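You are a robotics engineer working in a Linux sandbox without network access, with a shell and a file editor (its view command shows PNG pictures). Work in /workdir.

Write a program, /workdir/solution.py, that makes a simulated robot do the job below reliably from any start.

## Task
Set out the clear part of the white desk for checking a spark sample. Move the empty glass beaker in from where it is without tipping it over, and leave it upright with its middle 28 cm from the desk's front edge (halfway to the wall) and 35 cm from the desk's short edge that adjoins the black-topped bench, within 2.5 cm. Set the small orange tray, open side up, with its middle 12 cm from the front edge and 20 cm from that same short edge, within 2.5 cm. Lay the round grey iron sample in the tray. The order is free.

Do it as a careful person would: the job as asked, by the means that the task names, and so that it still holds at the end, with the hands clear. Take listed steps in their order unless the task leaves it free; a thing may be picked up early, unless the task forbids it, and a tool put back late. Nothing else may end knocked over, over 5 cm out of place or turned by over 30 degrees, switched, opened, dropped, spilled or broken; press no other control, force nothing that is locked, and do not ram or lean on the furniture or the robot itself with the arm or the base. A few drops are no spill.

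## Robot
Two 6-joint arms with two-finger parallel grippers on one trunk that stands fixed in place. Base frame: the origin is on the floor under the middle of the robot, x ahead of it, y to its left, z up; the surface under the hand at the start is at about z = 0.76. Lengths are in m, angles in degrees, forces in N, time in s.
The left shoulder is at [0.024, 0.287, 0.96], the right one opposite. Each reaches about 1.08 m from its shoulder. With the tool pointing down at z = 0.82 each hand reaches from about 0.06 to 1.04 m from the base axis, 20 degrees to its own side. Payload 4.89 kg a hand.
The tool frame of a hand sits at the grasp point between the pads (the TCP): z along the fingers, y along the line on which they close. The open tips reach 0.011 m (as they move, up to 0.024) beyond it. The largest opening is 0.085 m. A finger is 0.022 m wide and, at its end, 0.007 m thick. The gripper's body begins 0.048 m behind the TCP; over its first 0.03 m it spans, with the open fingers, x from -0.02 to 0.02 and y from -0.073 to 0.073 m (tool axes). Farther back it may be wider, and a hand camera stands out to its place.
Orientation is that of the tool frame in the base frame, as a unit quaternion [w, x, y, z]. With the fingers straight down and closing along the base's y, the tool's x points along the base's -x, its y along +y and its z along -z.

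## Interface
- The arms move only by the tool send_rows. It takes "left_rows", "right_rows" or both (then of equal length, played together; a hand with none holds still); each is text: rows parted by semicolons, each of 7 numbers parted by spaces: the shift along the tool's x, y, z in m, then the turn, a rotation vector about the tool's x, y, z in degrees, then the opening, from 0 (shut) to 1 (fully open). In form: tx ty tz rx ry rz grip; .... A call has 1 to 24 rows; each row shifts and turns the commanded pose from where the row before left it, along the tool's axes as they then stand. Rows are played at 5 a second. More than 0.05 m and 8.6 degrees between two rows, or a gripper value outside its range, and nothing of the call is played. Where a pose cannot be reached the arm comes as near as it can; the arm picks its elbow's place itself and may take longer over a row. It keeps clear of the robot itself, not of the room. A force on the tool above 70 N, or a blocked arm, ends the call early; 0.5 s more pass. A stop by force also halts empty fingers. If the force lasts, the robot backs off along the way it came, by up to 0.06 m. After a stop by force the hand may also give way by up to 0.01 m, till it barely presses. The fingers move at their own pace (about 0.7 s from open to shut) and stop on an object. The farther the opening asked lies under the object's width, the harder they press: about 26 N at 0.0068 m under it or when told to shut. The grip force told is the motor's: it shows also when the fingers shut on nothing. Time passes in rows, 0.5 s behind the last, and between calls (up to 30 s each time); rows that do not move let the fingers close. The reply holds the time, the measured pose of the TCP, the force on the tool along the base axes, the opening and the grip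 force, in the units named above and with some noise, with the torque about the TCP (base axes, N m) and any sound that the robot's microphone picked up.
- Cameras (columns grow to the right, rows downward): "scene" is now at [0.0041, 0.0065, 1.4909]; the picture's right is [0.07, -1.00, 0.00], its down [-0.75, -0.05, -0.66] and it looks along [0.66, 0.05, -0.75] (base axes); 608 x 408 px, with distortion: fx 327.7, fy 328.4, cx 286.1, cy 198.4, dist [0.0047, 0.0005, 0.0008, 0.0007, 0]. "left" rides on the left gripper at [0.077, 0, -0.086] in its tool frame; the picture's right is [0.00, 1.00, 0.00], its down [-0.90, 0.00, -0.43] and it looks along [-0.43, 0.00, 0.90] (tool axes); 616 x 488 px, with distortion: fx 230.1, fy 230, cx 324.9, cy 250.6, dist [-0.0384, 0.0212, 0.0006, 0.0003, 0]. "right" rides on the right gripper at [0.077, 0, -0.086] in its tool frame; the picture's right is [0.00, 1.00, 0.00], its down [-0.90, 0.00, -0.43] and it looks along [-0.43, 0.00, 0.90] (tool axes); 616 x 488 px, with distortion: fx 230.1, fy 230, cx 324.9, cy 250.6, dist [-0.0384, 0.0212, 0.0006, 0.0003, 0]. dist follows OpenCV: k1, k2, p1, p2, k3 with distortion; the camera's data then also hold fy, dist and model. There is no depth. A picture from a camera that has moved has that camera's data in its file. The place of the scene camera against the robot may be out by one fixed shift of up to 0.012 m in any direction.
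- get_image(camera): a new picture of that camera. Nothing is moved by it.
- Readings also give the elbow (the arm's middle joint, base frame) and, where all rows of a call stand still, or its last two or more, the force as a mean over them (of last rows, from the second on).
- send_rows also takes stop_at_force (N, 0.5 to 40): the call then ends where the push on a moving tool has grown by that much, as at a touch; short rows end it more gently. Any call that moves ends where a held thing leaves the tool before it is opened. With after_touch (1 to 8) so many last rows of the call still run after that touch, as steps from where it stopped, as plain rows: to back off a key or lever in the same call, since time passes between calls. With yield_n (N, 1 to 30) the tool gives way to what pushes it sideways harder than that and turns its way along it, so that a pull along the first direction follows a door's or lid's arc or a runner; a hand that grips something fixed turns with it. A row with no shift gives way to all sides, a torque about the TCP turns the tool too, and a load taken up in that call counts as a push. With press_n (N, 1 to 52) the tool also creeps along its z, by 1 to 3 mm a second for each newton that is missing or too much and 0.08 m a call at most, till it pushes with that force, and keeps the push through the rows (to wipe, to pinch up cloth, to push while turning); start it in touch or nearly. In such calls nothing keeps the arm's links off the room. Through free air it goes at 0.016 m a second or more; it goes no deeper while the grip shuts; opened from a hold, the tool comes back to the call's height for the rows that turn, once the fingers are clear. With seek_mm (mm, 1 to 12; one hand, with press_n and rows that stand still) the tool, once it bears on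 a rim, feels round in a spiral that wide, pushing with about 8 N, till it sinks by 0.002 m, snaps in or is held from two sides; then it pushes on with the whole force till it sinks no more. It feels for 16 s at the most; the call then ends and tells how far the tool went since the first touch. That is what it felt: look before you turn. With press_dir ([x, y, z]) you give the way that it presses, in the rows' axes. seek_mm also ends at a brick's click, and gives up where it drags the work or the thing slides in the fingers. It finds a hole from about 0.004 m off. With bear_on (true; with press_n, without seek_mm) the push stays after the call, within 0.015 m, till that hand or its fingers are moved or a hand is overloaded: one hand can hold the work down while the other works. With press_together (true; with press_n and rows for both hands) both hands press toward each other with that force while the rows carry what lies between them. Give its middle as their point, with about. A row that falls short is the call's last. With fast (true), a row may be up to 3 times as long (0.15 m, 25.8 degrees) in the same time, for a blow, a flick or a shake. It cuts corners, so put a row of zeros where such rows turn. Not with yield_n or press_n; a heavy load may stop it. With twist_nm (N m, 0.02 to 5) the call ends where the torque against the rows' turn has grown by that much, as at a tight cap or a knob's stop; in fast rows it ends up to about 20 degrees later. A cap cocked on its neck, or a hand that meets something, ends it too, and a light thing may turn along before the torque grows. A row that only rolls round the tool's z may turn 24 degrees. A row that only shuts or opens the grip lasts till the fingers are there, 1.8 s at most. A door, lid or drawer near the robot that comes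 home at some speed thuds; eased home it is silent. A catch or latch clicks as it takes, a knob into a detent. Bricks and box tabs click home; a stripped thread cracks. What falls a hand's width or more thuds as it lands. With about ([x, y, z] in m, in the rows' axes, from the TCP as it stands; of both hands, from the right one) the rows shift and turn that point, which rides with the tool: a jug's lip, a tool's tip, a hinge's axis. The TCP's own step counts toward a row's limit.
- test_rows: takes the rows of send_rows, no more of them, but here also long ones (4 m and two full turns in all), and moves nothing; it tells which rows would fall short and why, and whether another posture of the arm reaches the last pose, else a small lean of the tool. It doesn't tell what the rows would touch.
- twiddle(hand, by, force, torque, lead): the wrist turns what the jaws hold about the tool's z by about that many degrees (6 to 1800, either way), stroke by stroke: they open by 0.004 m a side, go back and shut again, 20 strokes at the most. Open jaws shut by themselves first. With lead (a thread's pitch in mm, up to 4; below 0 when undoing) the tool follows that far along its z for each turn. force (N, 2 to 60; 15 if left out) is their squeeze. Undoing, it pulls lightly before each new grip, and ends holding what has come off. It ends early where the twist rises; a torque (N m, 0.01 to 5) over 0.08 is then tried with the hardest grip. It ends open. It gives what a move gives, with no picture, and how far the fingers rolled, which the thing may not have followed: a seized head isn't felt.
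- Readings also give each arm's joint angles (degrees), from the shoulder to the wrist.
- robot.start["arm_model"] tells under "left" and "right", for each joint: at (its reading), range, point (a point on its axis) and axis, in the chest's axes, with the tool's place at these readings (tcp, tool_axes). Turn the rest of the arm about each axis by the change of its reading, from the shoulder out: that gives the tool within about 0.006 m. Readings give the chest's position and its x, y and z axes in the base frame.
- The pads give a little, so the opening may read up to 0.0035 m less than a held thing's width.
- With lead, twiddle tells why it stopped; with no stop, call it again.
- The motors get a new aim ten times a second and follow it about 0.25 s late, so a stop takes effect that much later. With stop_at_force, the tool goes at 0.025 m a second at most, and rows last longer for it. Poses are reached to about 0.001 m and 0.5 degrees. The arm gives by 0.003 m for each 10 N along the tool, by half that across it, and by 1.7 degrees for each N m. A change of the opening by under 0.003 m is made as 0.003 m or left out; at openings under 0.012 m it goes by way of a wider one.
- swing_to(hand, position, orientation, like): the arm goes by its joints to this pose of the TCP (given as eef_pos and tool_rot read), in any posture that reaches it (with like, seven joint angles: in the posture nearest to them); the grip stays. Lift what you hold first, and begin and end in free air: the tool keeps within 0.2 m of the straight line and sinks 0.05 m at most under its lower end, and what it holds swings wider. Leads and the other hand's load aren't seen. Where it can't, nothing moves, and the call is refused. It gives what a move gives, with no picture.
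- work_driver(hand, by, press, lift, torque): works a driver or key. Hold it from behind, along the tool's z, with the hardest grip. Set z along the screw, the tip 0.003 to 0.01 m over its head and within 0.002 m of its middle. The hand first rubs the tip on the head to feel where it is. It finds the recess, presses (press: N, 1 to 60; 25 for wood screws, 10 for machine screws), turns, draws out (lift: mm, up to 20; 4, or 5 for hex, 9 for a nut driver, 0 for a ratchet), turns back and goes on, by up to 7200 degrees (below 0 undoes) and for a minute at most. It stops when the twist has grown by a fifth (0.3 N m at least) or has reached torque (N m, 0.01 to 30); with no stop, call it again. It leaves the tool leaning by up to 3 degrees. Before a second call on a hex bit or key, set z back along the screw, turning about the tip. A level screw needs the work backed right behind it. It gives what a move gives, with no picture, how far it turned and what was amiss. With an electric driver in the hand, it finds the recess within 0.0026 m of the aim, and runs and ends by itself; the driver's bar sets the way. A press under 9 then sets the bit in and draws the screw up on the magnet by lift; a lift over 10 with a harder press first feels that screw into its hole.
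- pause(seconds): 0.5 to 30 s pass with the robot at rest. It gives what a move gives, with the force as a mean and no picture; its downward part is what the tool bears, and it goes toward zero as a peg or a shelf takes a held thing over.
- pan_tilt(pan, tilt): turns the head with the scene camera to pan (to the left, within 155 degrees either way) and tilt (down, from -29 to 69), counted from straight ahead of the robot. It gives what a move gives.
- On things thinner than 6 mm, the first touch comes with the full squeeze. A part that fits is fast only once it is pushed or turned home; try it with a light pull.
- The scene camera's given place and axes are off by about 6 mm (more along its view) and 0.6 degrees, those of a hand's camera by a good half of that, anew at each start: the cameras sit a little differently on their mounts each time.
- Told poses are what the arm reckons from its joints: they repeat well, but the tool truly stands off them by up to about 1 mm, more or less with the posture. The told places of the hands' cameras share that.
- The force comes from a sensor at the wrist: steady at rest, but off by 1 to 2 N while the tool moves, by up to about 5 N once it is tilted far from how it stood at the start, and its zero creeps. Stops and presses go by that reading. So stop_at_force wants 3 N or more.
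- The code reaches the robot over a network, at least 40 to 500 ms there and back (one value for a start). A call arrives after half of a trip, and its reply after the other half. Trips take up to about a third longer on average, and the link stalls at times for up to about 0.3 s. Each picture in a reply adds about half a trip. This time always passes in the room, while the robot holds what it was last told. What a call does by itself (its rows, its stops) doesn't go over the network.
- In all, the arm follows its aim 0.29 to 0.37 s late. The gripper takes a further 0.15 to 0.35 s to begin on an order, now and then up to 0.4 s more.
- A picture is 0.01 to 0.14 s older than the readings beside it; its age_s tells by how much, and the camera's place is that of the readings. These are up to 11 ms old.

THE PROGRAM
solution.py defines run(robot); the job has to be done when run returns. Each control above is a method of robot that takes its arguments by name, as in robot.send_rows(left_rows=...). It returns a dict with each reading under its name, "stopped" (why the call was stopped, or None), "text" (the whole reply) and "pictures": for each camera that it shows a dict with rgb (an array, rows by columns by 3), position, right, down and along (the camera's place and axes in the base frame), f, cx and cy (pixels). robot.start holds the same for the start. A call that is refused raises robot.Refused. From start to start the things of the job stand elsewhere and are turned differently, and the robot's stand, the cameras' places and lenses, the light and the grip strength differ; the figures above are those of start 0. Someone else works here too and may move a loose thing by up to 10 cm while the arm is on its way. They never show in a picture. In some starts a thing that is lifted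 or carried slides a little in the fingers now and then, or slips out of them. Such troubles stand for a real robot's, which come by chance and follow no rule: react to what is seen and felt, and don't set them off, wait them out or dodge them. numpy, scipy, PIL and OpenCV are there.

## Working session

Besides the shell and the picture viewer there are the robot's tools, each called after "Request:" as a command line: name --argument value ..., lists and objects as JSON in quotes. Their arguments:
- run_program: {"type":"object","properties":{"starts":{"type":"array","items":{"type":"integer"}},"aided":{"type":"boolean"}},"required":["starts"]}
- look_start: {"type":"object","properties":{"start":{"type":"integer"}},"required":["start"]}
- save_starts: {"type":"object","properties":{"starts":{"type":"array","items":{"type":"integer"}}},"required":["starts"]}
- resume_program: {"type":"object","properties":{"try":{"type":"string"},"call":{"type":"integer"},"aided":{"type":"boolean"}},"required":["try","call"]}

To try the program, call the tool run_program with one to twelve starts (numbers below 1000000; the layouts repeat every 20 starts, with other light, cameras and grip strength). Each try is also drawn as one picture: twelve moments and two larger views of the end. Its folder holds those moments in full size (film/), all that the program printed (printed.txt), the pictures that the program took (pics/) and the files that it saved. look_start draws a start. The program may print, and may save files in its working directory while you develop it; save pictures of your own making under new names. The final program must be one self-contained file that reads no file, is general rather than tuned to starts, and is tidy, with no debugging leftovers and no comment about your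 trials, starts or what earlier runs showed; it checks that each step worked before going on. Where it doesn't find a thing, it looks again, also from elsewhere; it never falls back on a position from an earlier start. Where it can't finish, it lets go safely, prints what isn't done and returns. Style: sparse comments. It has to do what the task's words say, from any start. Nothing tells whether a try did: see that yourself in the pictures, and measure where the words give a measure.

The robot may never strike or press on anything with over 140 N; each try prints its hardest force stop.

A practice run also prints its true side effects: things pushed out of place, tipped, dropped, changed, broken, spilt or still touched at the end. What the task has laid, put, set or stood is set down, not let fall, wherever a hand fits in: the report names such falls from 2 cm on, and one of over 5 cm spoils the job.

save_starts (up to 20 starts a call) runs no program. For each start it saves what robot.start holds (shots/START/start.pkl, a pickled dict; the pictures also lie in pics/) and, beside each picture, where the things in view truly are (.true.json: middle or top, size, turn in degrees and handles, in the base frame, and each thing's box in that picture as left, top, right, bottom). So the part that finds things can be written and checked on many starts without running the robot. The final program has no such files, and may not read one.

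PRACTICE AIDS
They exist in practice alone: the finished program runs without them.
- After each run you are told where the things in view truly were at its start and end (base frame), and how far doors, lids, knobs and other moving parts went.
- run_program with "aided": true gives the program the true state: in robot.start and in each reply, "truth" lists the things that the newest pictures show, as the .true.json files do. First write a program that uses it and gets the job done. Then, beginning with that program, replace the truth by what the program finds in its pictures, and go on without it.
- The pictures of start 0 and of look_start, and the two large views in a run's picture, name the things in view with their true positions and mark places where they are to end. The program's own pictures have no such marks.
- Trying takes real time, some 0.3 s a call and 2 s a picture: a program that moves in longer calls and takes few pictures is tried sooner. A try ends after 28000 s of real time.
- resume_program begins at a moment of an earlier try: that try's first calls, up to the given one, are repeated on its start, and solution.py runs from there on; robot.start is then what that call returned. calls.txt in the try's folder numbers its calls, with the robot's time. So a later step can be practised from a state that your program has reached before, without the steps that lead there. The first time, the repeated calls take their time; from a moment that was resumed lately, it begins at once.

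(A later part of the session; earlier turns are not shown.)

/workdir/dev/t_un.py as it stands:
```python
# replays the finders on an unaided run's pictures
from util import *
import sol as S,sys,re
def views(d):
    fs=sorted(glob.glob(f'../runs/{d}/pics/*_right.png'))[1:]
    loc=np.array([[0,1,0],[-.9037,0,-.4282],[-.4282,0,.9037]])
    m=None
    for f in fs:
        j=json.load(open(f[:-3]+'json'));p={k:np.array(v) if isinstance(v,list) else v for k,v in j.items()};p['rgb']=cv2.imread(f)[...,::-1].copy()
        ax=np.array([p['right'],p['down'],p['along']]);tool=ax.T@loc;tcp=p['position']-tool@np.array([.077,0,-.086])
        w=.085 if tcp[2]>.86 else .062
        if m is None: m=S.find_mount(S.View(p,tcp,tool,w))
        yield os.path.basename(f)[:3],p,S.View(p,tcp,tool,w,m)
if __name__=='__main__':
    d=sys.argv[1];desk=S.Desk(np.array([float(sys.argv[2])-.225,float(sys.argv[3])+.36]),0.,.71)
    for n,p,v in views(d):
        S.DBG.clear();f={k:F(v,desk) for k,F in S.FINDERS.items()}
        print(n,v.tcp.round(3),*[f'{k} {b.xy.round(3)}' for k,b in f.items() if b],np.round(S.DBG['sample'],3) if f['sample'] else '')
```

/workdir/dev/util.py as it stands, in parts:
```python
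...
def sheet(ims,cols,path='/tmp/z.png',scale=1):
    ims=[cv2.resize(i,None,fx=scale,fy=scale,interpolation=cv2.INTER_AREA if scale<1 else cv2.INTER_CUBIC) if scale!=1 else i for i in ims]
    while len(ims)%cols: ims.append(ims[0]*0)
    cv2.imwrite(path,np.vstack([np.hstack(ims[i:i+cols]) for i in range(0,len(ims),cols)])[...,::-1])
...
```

Request:
run_program --starts '[150,151,152,153,154,155,156,157,158,159]'

```text
start 150: the program ran to its end; ended at 134 s after 70 calls; force stops 0; side effects: none; picture: runs/028_start150/film.png
truly, at the start (base frame, m): lab beaker middle [0.663, -0.233, 0.807], turned -59.0 degrees; spectrometer desk top top [0.72, -0.01, 0.76], turned -90.0 degrees; small sample tray middle [0.848, -0.188, 0.772], turned -90.0 degrees; spark sample middle [0.548, 0.018, 0.769], turned -15.0 degrees; keyboard middle [0.66, -0.59, 0.773], turned -87.0 degrees; flat monitor middle [0.91, -0.65, 0.92], turned -93.0 degrees; bench cloth middle [0.513, 0.568, 0.901], its own corners [[0.4, 0.657, 0.901], [0.422, 0.461, 0.901], [0.619, 0.482, 0.901], [0.597, 0.678, 0.901]], 100% lying open
truly, at the end (base frame, m): lab beaker middle [0.773, -0.001, 0.807], turned -58.0 degrees; spectrometer desk top top [0.72, -0.01, 0.76], turned -90.0 degrees; small sample tray middle [0.612, 0.145, 0.772], turned -90.0 degrees; spark sample middle [0.614, 0.144, 0.773], turned -13.0 degrees; bench cloth middle [0.513, 0.568, 0.901], its own corners [[0.4, 0.657, 0.901], [0.422, 0.461, 0.901], [0.619, 0.482, 0.901], [0.597, 0.678, 0.901]], 100% lying open
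Trying again: the tray is not where it was.
Done: beaker and tray stand at their places and the sample lies in the tray.

start 151: the program ran to its end; ended at 217 s after 127 calls; force stops 0; side effects: none; picture: runs/028_start151/film.png
truly, at the start (base frame, m): lab beaker middle [0.673, -0.073, 0.807], turned -11.0 degrees; spectrometer desk top top [0.72, -0.01, 0.76], turned -90.0 degrees; small sample tray middle [0.539, -0.2, 0.772], turned -90.0 degrees; spark sample middle [0.709, -0.174, 0.769], turned 57.0 degrees; keyboard middle [0.66, -0.59, 0.773], turned -87.0 degrees; bench cloth middle [0.513, 0.568, 0.901], its own corners [[0.4, 0.657, 0.901], [0.422, 0.461, 0.901], [0.619, 0.482, 0.901], [0.597, 0.678, 0.901]], 100% lying open; flat monitor middle [0.91, -0.65, 0.92], turned -93.0 degrees
truly, at the end (base frame, m): lab beaker middle [0.768, -0.002, 0.807], turned -10.0 degrees; spectrometer desk top top [0.72, -0.01, 0.76], turned -90.0 degrees; small sample tray middle [0.613, 0.148, 0.772], turned -90.0 degrees; spark sample middle [0.615, 0.148, 0.773], turned 74.0 degrees; bench cloth middle [0.513, 0.568, 0.901], its own corners [[0.4, 0.657, 0.901], [0.422, 0.461, 0.901], [0.619, 0.482, 0.901], [0.597, 0.678, 0.901]], 100% lying open; metallurgical microscope power switch middle [0.485, 0.75, 0.941], turned to -0.0 degrees (shut 0.0, open 24.0)
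truly, parts that move: metallurgical microscope power switch turns from 0 (shut) to 24 (open) degrees: -0 at the start, -0 to -0 on the way, -0 at the end
Trying again: the sample is not seen under the hand.
Trying again: stopped in row 16 (right hand): the held thing left the tool; the commanded pose is now the measured one.
Trying again: stopped in row 4 (right hand): the held thing left the tool; the commanded pose is now the measured one.
Trying again: stopped in row 7 (right hand): the held thing left the tool; the commanded pose is now the measured one.
Done: beaker and tray stand at their places and the sample lies in the tray.

start 152: the program ran to its end; ended at 133 s after 66 calls; force stops 0; side effects: none; picture: runs/028_start152/film.png
truly, at the start (base frame, m): lab beaker middle [0.606, -0.275, 0.807], turned -76.0 degrees; spectrometer desk top top [0.67, -0.01, 0.76], turned -90.0 degrees; small sample tray middle [0.8, -0.259, 0.772], turned -90.0 degrees; spark sample middle [0.602, -0.101, 0.769], turned 121.0 degrees; keyboard middle [0.61, -0.59, 0.773], turned -87.0 degrees; bench cloth middle [0.463, 0.568, 0.901], its own corners [[0.35, 0.657, 0.901], [0.371, 0.461, 0.901], [0.569, 0.482, 0.901], [0.547, 0.678, 0.901]], 100% lying open
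truly, at the end (base frame, m): lab beaker middle [0.72, -0.002, 0.807], turned -75.0 degrees; spectrometer desk top top [0.67, -0.01, 0.76], turned -90.0 degrees; small sample tray middle [0.559, 0.149, 0.772], turned -89.0 degrees; spark sample middle [0.561, 0.148, 0.773], turned 122.0 degrees; bench cloth middle [0.463, 0.568, 0.901], its own corners [[0.35, 0.657, 0.901], [0.371, 0.461, 0.901], [0.569, 0.482, 0.901], [0.547, 0.678, 0.901]], 100% lying open; focus knob middle [0.51, 0.71, 0.948], turned to 0.0 degrees (shut 0.0, open 270.0); metallurgical microscope power switch middle [0.435, 0.75, 0.941], turned to -0.0 degrees (shut 0.0, open 24.0); metallurgical microscope photo button middle [0.434, 0.798, 0.946], slid to -0.0 (shut 0.0, open 0.004); microscope lamp knob middle [0.429, 0.86, 0.94], turned to 0.0 degrees (shut 0.0, open 120.0)
truly, parts that move: focus knob turns from 0 (shut) to 270 (open) degrees: 0 at the start, 0 to 0 on the way, 0 at the end; metallurgical microscope power switch turns from 0 (shut) to 24 (open) degrees: -0 at the start, -0 to -0 on the way, -0 at the end; metallurgical microscope photo button slides from 0 (shut) to 4 (open) mm: -0 at the start, -0 to -0 on the way, -0 at the end; microscope lamp knob turns from 0 (shut) to 120 (open) degrees: 0 at the start, 0 to 0 on the way, 0 at the end
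Done: beaker and tray stand at their places and the sample lies in the tray.

start 153: the program ran to its end; ended at 142 s after 62 calls; force stops 0; side effects: none; picture: runs/028_start153/film.png
truly, at the start (base frame, m): lab beaker middle [0.501, -0.233, 0.807], turned -135.0 degrees; spectrometer desk top top [0.67, -0.06, 0.76], turned -90.0 degrees; small sample tray middle [0.755, -0.189, 0.772], turned -90.0 degrees; spark sample middle [0.659, -0.256, 0.769], turned 28.0 degrees; keyboard middle [0.61, -0.64, 0.773], turned -87.0 degrees; bench cloth middle [0.463, 0.518, 0.901], its own corners [[0.35, 0.607, 0.901], [0.371, 0.411, 0.901], [0.569, 0.432, 0.901], [0.547, 0.628, 0.901]], 100% lying open
truly, at the end (base frame, m): lab beaker middle [0.721, -0.046, 0.807], turned -135.0 degrees; spectrometer desk top top [0.67, -0.06, 0.76], turned -90.0 degrees; small sample tray middle [0.564, 0.091, 0.772], turned -89.0 degrees; spark sample middle [0.566, 0.091, 0.773], turned 29.0 degrees; bench cloth middle [0.463, 0.518, 0.901], its own corners [[0.35, 0.607, 0.901], [0.371, 0.411, 0.901], [0.569, 0.432, 0.901], [0.547, 0.628, 0.901]], 100% lying open; focus knob middle [0.51, 0.66, 0.948], turned to 0.0 degrees (shut 0.0, open 270.0); metallurgical microscope power switch middle [0.435, 0.7, 0.941], turned to -0.0 degrees (shut 0.0, open 24.0); metallurgical microscope photo button middle [0.434, 0.748, 0.946], slid to -0.0 (shut 0.0, open 0.004)
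truly, parts that move: focus knob turns from 0 (shut) to 270 (open) degrees: 0 at the start, 0 to 0 on the way, 0 at the end; metallurgical microscope power switch turns from 0 (shut) to 24 (open) degrees: -0 at the start, -0 to -0 on the way, -0 at the end; metallurgical microscope photo button slides from 0 (shut) to 4 (open) mm: -0 at the start, -0 to -0 on the way, -0 at the end; objective turret turns from 0 (shut) to 120 (open) degrees: 0 at the start, 0 to 0 on the way, 0 at the end; dishes drawer slides from 0 (shut) to 440 (open) mm: 0 at the start, 0 to 0 on the way, 0 at the end
Trying again: stopped in row 8 (right hand): the held thing left the tool; the commanded pose is now the measured one.
Done: beaker and tray stand at their places and the sample lies in the tray.

start 154: the program ran to its end; ended at 130 s after 63 calls; force stops 0; side effects: none; picture: runs/028_start154/film.png
truly, at the start (base frame, m): lab beaker middle [0.595, -0.151, 0.807], turned -171.0 degrees; spectrometer desk top top [0.72, -0.01, 0.76], turned -90.0 degrees; small sample tray middle [0.789, -0.212, 0.772], turned -90.0 degrees; spark sample middle [0.743, 0.085, 0.769], turned 23.0 degrees; keyboard middle [0.66, -0.59, 0.773], turned -87.0 degrees; bench cloth middle [0.513, 0.568, 0.901], its own corners [[0.4, 0.657, 0.901], [0.421, 0.461, 0.901], [0.619, 0.482, 0.901], [0.597, 0.678, 0.901]], 100% lying open; flat monitor middle [0.91, -0.65, 0.92], turned -93.0 degrees
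truly, at the end (base frame, m): lab beaker middle [0.771, 0.001, 0.807], turned -166.0 degrees; spectrometer desk top top [0.72, -0.01, 0.76], turned -90.0 degrees; small sample tray middle [0.611, 0.153, 0.772], turned -90.0 degrees; spark sample middle [0.612, 0.154, 0.773], turned 23.0 degrees; bench cloth middle [0.513, 0.568, 0.901], its own corners [[0.4, 0.657, 0.901], [0.421, 0.461, 0.901], [0.619, 0.482, 0.901], [0.597, 0.678, 0.901]], 100% lying open
Done: beaker and tray stand at their places and the sample lies in the tray.

start 155: the program ran to its end; ended at 134 s after 65 calls; force stops 0; side effects: none; picture: runs/028_start155/film.png
truly, at the start (base frame, m): lab beaker middle [0.525, -0.228, 0.807], turned -95.0 degrees; spectrometer desk top top [0.67, -0.01, 0.76], turned -90.0 degrees; small sample tray middle [0.63, -0.219, 0.772], turned -90.0 degrees; spark sample middle [0.598, -0.038, 0.769], turned 72.0 degrees; keyboard middle [0.61, -0.59, 0.773], turned -87.0 degrees; bench cloth middle [0.463, 0.568, 0.901], its own corners [[0.35, 0.657, 0.901], [0.372, 0.461, 0.901], [0.569, 0.482, 0.901], [0.547, 0.678, 0.901]], 100% lying open
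truly, at the end (base frame, m): lab beaker middle [0.717, -0.003, 0.807], turned -95.0 degrees; spectrometer desk top top [0.67, -0.01, 0.76], turned -90.0 degrees; small sample tray middle [0.559, 0.148, 0.772], turned -90.0 degrees; spark sample middle [0.559, 0.148, 0.773], turned 72.0 degrees; bench cloth middle [0.463, 0.568, 0.901], its own corners [[0.35, 0.657, 0.901], [0.372, 0.461, 0.901], [0.569, 0.482, 0.901], [0.547, 0.678, 0.901]], 100% lying open; focus knob middle [0.51, 0.71, 0.948], turned to 0.0 degrees (shut 0.0, open 270.0); metallurgical microscope power switch middle [0.435, 0.75, 0.941], turned to -0.0 degrees (shut 0.0, open 24.0); metallurgical microscope photo button middle [0.435, 0.798, 0.946], slid to -0.0 (shut 0.0, open 0.004); microscope lamp knob middle [0.429, 0.86, 0.94], turned to 0.0 degrees (shut 0.0, open 120.0)
truly, parts that move: microscope lamp knob turns from 0 (shut) to 120 (open) degrees: 0 at the start, 0 to 0 on the way, 0 at the end; dishes drawer slides from 0 (shut) to 440 (open) mm: 0 at the start, 0 to 0 on the way, 0 at the end; focus knob turns from 0 (shut) to 270 (open) degrees: 0 at the start, 0 to 0 on the way, 0 at the end; metallurgical microscope power switch turns from 0 (shut) to 24 (open) degrees: -0 at the start, -0 to -0 on the way, -0 at the end; metallurgical microscope photo button slides from 0 (shut) to 4 (open) mm: -0 at the start, -0 to -0 on the way, -0 at the end
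Done: beaker and tray stand at their places and the sample lies in the tray.

start 156: the program ran to its end; ended at 148 s after 77 calls; force stops 0; side effects: none; picture: runs/028_start156/film.png
truly, at the start (base frame, m): lab beaker middle [0.543, -0.274, 0.807], turned 55.0 degrees; spectrometer desk top top [0.72, -0.01, 0.76], turned -90.0 degrees; small sample tray middle [0.684, -0.203, 0.772], turned -90.0 degrees; spark sample middle [0.6, 0.018, 0.769], turned -141.0 degrees; keyboard middle [0.66, -0.59, 0.773], turned -87.0 degrees; flat monitor middle [0.91, -0.65, 0.92], turned -93.0 degrees; bench cloth middle [0.513, 0.568, 0.901], its own corners [[0.4, 0.657, 0.901], [0.422, 0.461, 0.901], [0.619, 0.482, 0.901], [0.597, 0.678, 0.901]], 100% lying open
truly, at the end (base frame, m): lab beaker middle [0.77, -0.004, 0.807], turned 55.0 degrees; spectrometer desk top top [0.72, -0.01, 0.76], turned -90.0 degrees; small sample tray middle [0.61, 0.148, 0.772], turned -90.0 degrees; spark sample middle [0.611, 0.148, 0.773], turned -142.0 degrees; bench cloth middle [0.513, 0.568, 0.901], its own corners [[0.4, 0.657, 0.901], [0.422, 0.461, 0.901], [0.619, 0.482, 0.901], [0.597, 0.678, 0.901]], 100% lying open; metallurgical microscope power switch middle [0.485, 0.75, 0.941], turned to -0.0 degrees (shut 0.0, open 24.0); metallurgical microscope photo button middle [0.485, 0.798, 0.946], slid to -0.0 (shut 0.0, open 0.004)
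truly, parts that move: metallurgical microscope power switch turns from 0 (shut) to 24 (open) degrees: -0 at the start, -0 to -0 on the way, -0 at the end; metallurgical microscope photo button slides from 0 (shut) to 4 (open) mm: -0 at the start, -0 to -0 on the way, -0 at the end
Done: beaker and tray stand at their places and the sample lies in the tray.

start 157: the program ran to its end; ended at 194 s after 97 calls; force stops 0; side effects: none; picture: runs/028_start157/film.png
truly, at the start (base frame, m): lab beaker middle [0.835, -0.309, 0.807], turned 75.0 degrees; spectrometer desk top top [0.77, -0.06, 0.76], turned -90.0 degrees; small sample tray middle [0.798, -0.174, 0.772], turned -90.0 degrees; spark sample middle [0.7, -0.075, 0.769], turned -163.0 degrees; keyboard middle [0.71, -0.64, 0.773], turned -87.0 degrees; bench cloth middle [0.563, 0.518, 0.901], its own corners [[0.45, 0.607, 0.901], [0.471, 0.411, 0.901], [0.669, 0.432, 0.901], [0.647, 0.628, 0.901]], 100% lying open
truly, at the end (base frame, m): lab beaker middle [0.819, -0.052, 0.807], turned 74.0 degrees; spectrometer desk top top [0.77, -0.06, 0.76], turned -90.0 degrees; small sample tray middle [0.661, 0.099, 0.772], turned -90.0 degrees; spark sample middle [0.663, 0.099, 0.773], turned -163.0 degrees; bench cloth middle [0.563, 0.518, 0.901], its own corners [[0.45, 0.607, 0.901], [0.471, 0.411, 0.901], [0.669, 0.432, 0.901], [0.647, 0.628, 0.901]], 100% lying open; microscope lamp knob middle [0.529, 0.81, 0.94], turned to 0.0 degrees (shut 0.0, open 120.0)
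truly, parts that move: focus knob turns from 0 (shut) to 270 (open) degrees: 0 at the start, 0 to 0 on the way, 0 at the end; microscope lamp knob turns from 0 (shut) to 120 (open) degrees: 0 at the start, 0 to 0 on the way, 0 at the end
Trying again: the tray is not where it was.
Trying again: the tray is not where it was.
Trying again: stopped in row 7 (right hand): the held thing left the tool; the commanded pose is now the measured one.
Done: beaker and tray stand at their places and the sample lies in the tray.

start 158: the program ran to its end; ended at 130 s after 67 calls; force stops 0; side effects: none; picture: runs/028_start158/film.png
truly, at the start (base frame, m): lab beaker middle [0.649, -0.241, 0.807], turned 38.0 degrees; spectrometer desk top top [0.72, -0.01, 0.76], turned -90.0 degrees; small sample tray middle [0.542, -0.265, 0.772], turned -90.0 degrees; spark sample middle [0.627, -0.092, 0.769], turned 71.0 degrees; bench cloth middle [0.513, 0.568, 0.901], its own corners [[0.4, 0.657, 0.901], [0.421, 0.461, 0.901], [0.619, 0.482, 0.901], [0.597, 0.678, 0.901]], 100% lying open; keyboard middle [0.66, -0.59, 0.773], turned -87.0 degrees
truly, at the end (base frame, m): lab beaker middle [0.766, -0.001, 0.807], turned 37.0 degrees; spectrometer desk top top [0.72, -0.01, 0.76], turned -90.0 degrees; small sample tray middle [0.608, 0.15, 0.772], turned -90.0 degrees; spark sample middle [0.609, 0.15, 0.773], turned 67.0 degrees; bench cloth middle [0.513, 0.568, 0.901], its own corners [[0.4, 0.657, 0.901], [0.421, 0.461, 0.901], [0.619, 0.482, 0.901], [0.597, 0.678, 0.901]], 100% lying open
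Done: beaker and tray stand at their places and the sample lies in the tray.

start 159: the program ran to its end; ended at 136 s after 71 calls; force stops 0; side effects: none; picture: runs/028_start159/film.png
truly, at the start (base frame, m): lab beaker middle [0.625, -0.219, 0.807], turned 33.0 degrees; spectrometer desk top top [0.72, -0.01, 0.76], turned -90.0 degrees; small sample tray middle [0.787, -0.213, 0.772], turned -90.0 degrees; spark sample middle [0.6, -0.108, 0.769], turned -24.0 degrees; keyboard middle [0.66, -0.59, 0.773], turned -87.0 degrees; bench cloth middle [0.513, 0.568, 0.901], its own corners [[0.4, 0.657, 0.901], [0.421, 0.461, 0.901], [0.619, 0.482, 0.901], [0.597, 0.678, 0.901]], 100% lying open
truly, at the end (base frame, m): lab beaker middle [0.771, 0.001, 0.807], turned 34.0 degrees; spectrometer desk top top [0.72, -0.01, 0.76], turned -90.0 degrees; small sample tray middle [0.613, 0.151, 0.772], turned -89.0 degrees; spark sample middle [0.615, 0.152, 0.773], turned -22.0 degrees; bench cloth middle [0.513, 0.568, 0.901], its own corners [[0.4, 0.657, 0.901], [0.421, 0.461, 0.901], [0.619, 0.482, 0.901], [0.597, 0.678, 0.901]], 100% lying open; metallurgical microscope power switch middle [0.485, 0.75, 0.941], turned to -0.0 degrees (shut 0.0, open 24.0); metallurgical microscope photo button middle [0.484, 0.798, 0.946], slid to -0.0 (shut 0.0, open 0.004)
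truly, parts that move: microscope lamp knob turns from 0 (shut) to 120 (open) degrees: 0 at the start, 0 to 0 on the way, 0 at the end; metallurgical microscope power switch turns from 0 (shut) to 24 (open) degrees: -0 at the start, -0 to -0 on the way, -0 at the end; metallurgical microscope photo button slides from 0 (shut) to 4 (open) mm: -0 at the start, -0 to -0 on the way, -0 at the end
Done: beaker and tray stand at their places and the sample lies in the tray.
```

```bash
cd /workdir/dev; python - <<'E'
from util import *
ims=[]
for d in sorted(glob.glob('../runs/02[78]_*')):
    im=cv2.imread(d+'/film.png')[600:1000,707:1212,::-1].copy();cv2.putText(im,d[-3:],(5,30),0,1,(0,0,255),2);ims.append(im)
sheet(ims,5,scale=.62)
E
python t_un.py 028_start151 .72 -.01 | cut -c1-105 | sed -n 3,60p | awk '$4+0>0.81 || $5+0>0.81' | grep -v '0.8[0-4].\]' | head -34; cd ..; md5sum solution.py runs/028_start159/solution.py runs/027_start140/solution.py; grep -c 'left the tool' runs/02[78]_*/printed.txt | grep -v ':0'; grep -nE 'open\(|pickle|truth|DBG' solution.py
```

```text
011 [ 0.644 -0.08   0.965] beaker [ 0.677 -0.073] tray [ 0.541 -0.199] sample [ 0.71  -0.174] [0.021 0.91
013 [ 0.644 -0.081  0.965] beaker [ 0.677 -0.073] tray [ 0.541 -0.199] sample [ 0.71  -0.174] [0.021 0.93
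016 [ 0.676 -0.073  0.905] beaker [ 0.677 -0.073] tray [ 0.54  -0.199] sample [ 0.71  -0.174] [0.021 0.98
018 [ 0.677 -0.073  0.896] beaker [ 0.677 -0.073] tray [ 0.54  -0.199] sample [ 0.71  -0.174] [0.021 0.97
034 [ 0.643 -0.08   0.967] beaker [0.773 0.   ] tray [ 0.541 -0.199] sample [ 0.71  -0.174] [0.021 0.958 
037 [ 0.539 -0.198  0.906] tray [ 0.54  -0.199] sample [ 0.709 -0.174] [0.021 0.958 0.862]
056 [ 0.644 -0.081  0.966] beaker [ 0.773 -0.001] tray [0.617 0.151] sample [ 0.71  -0.174] [0.021 0.944 
058 [ 0.709 -0.174  0.905] sample [ 0.711 -0.174] [0.021 0.861 0.687]
066 [ 0.643 -0.081  0.967] beaker [0.772 0.001] tray [0.617 0.151] sample [ 0.744 -0.214] [0.021 0.889 0.
068 [ 0.745 -0.215  0.905] sample [ 0.746 -0.215] [0.021 0.958 0.596]
084 [ 0.643 -0.081  0.965] beaker [ 0.773 -0.001] tray [0.617 0.151] sample [ 0.699 -0.084] [0.021 0.917 
087 [ 0.698 -0.083  0.905] beaker [ 0.772 -0.001] tray [0.616 0.152] sample [ 0.698 -0.084] [0.021 0.861 
103 [ 0.802 -0.1    0.964] beaker [ 0.772 -0.   ] sample [ 0.697 -0.085] [0.021 0.944 0.857]
106 [0.633 0.109 0.965] tray [0.616 0.149] sample [ 0.695 -0.085] [0.021 0.903 0.897]
108 [ 0.694 -0.085  0.905] beaker [ 0.772 -0.   ] tray [0.616 0.152] sample [ 0.696 -0.086] [0.021 0.806 
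123 [ 0.624 -0.251  0.965] sample [ 0.683 -0.05 ] [0.021 0.931 0.875]
126 [ 0.804 -0.102  0.965] beaker [ 0.772 -0.001] sample [ 0.683 -0.049] [0.021 0.653 0.614]
128 [0.634 0.108 0.965] tray [0.616 0.149] sample [ 0.681 -0.049] [0.021 0.917 0.906]
130 [ 0.681 -0.047  0.905] tray [0.616 0.151] sample [ 0.682 -0.05 ] [0.021 0.958 0.699]
149 [ 0.625 -0.252  0.964] 
151 [ 0.803 -0.1    0.964] beaker [ 0.772 -0.   ] 
153 [0.634 0.11  0.965] tray [0.616 0.149] sample [0.618 0.15 ] [0.021 1.    0.934]
2664cb2c75896298bc9e4015f6c00b3e  solution.py
2664cb2c75896298bc9e4015f6c00b3e  runs/028_start159/solution.py
2664cb2c75896298bc9e4015f6c00b3e  runs/027_start140/solution.py
runs/027_start146/printed.txt:1
runs/027_start147/printed.txt:1
runs/027_start148/printed.txt:2
runs/028_start151/printed.txt:3
runs/028_start153/printed.txt:1
runs/028_start157/printed.txt:1
```

View /tmp/z.png

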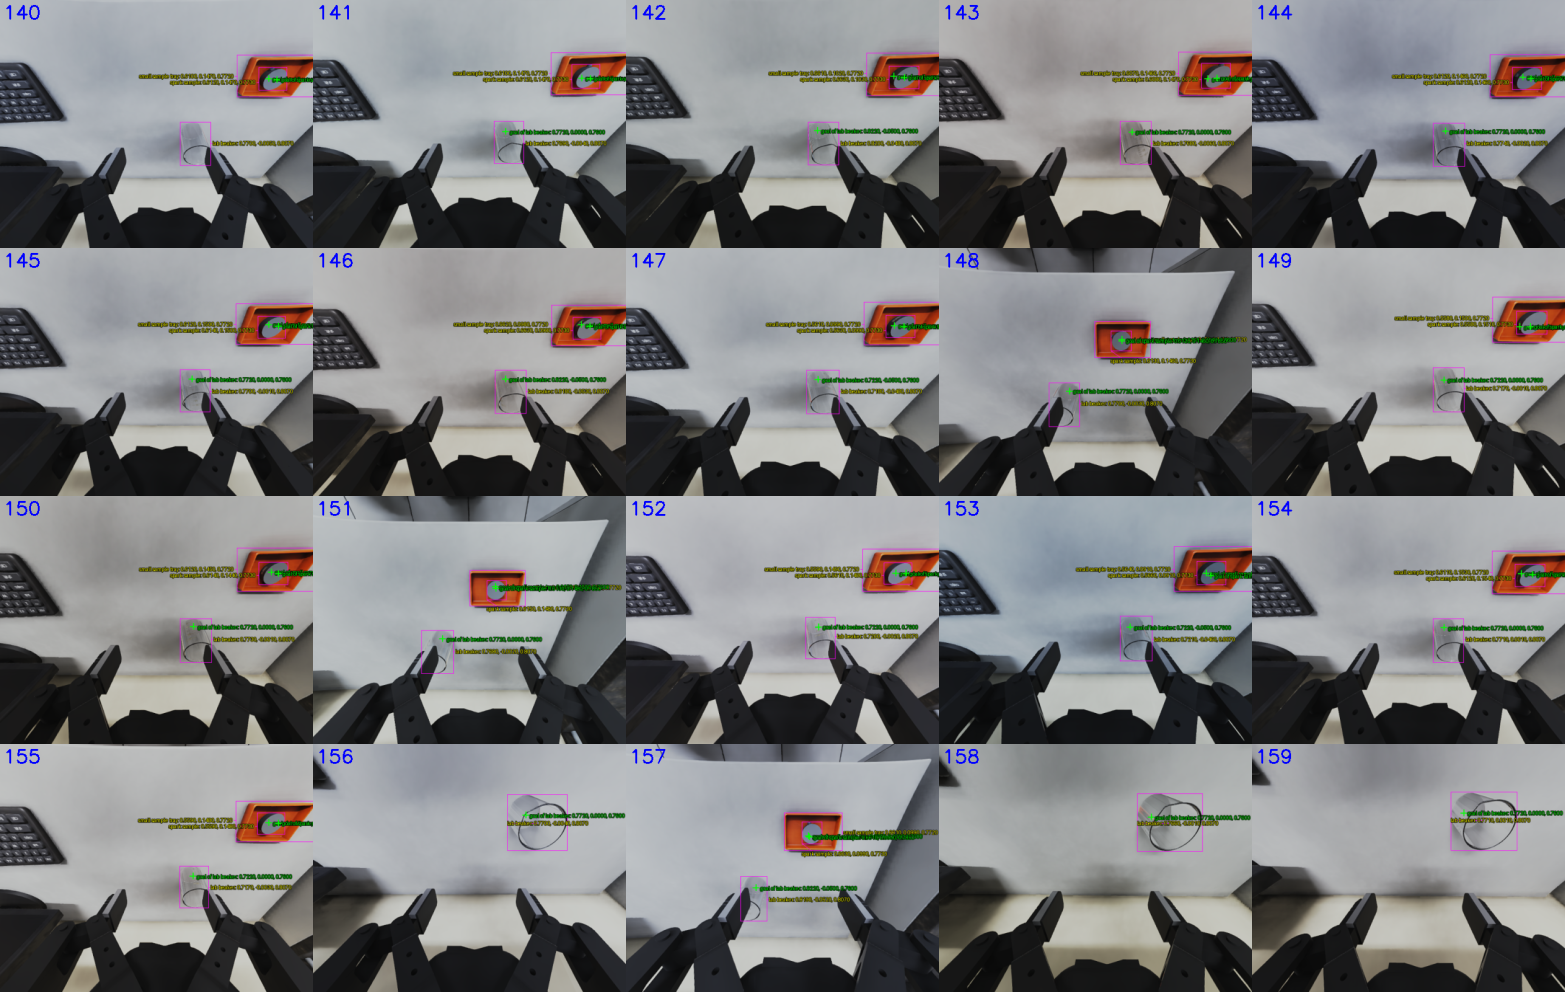

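```bash
cd /workdir/dev; python t_un.py 028_start153 .67 -.06 | cut -c1-105 | sed -n 4,11p; md5sum ../solution.py
```

```text
013 [ 0.589 -0.129  0.965] beaker [ 0.498 -0.233] tray [ 0.754 -0.187] sample [ 0.657 -0.254] [0.021 0.97
017 [ 0.752 -0.187  0.906] tray [ 0.755 -0.189] 
019 [ 0.755 -0.188  0.825] tray [ 0.754 -0.19 ] 
023 [ 0.754 -0.189  0.779] 
035 [ 0.589 -0.129  0.965] beaker [ 0.498 -0.233] tray [0.562 0.096] sample [ 0.657 -0.254] [0.021 1.    
037 [ 0.498 -0.233  0.906] beaker [ 0.499 -0.233] sample [ 0.657 -0.254] [0.021 0.972 0.872]
040 [ 0.499 -0.234  0.895] beaker [ 0.5   -0.233] sample [ 0.657 -0.255] [0.021 0.972 0.895]
044 [ 0.5   -0.233  0.824] 
2664cb2c75896298bc9e4015f6c00b3e  ../solution.py
```

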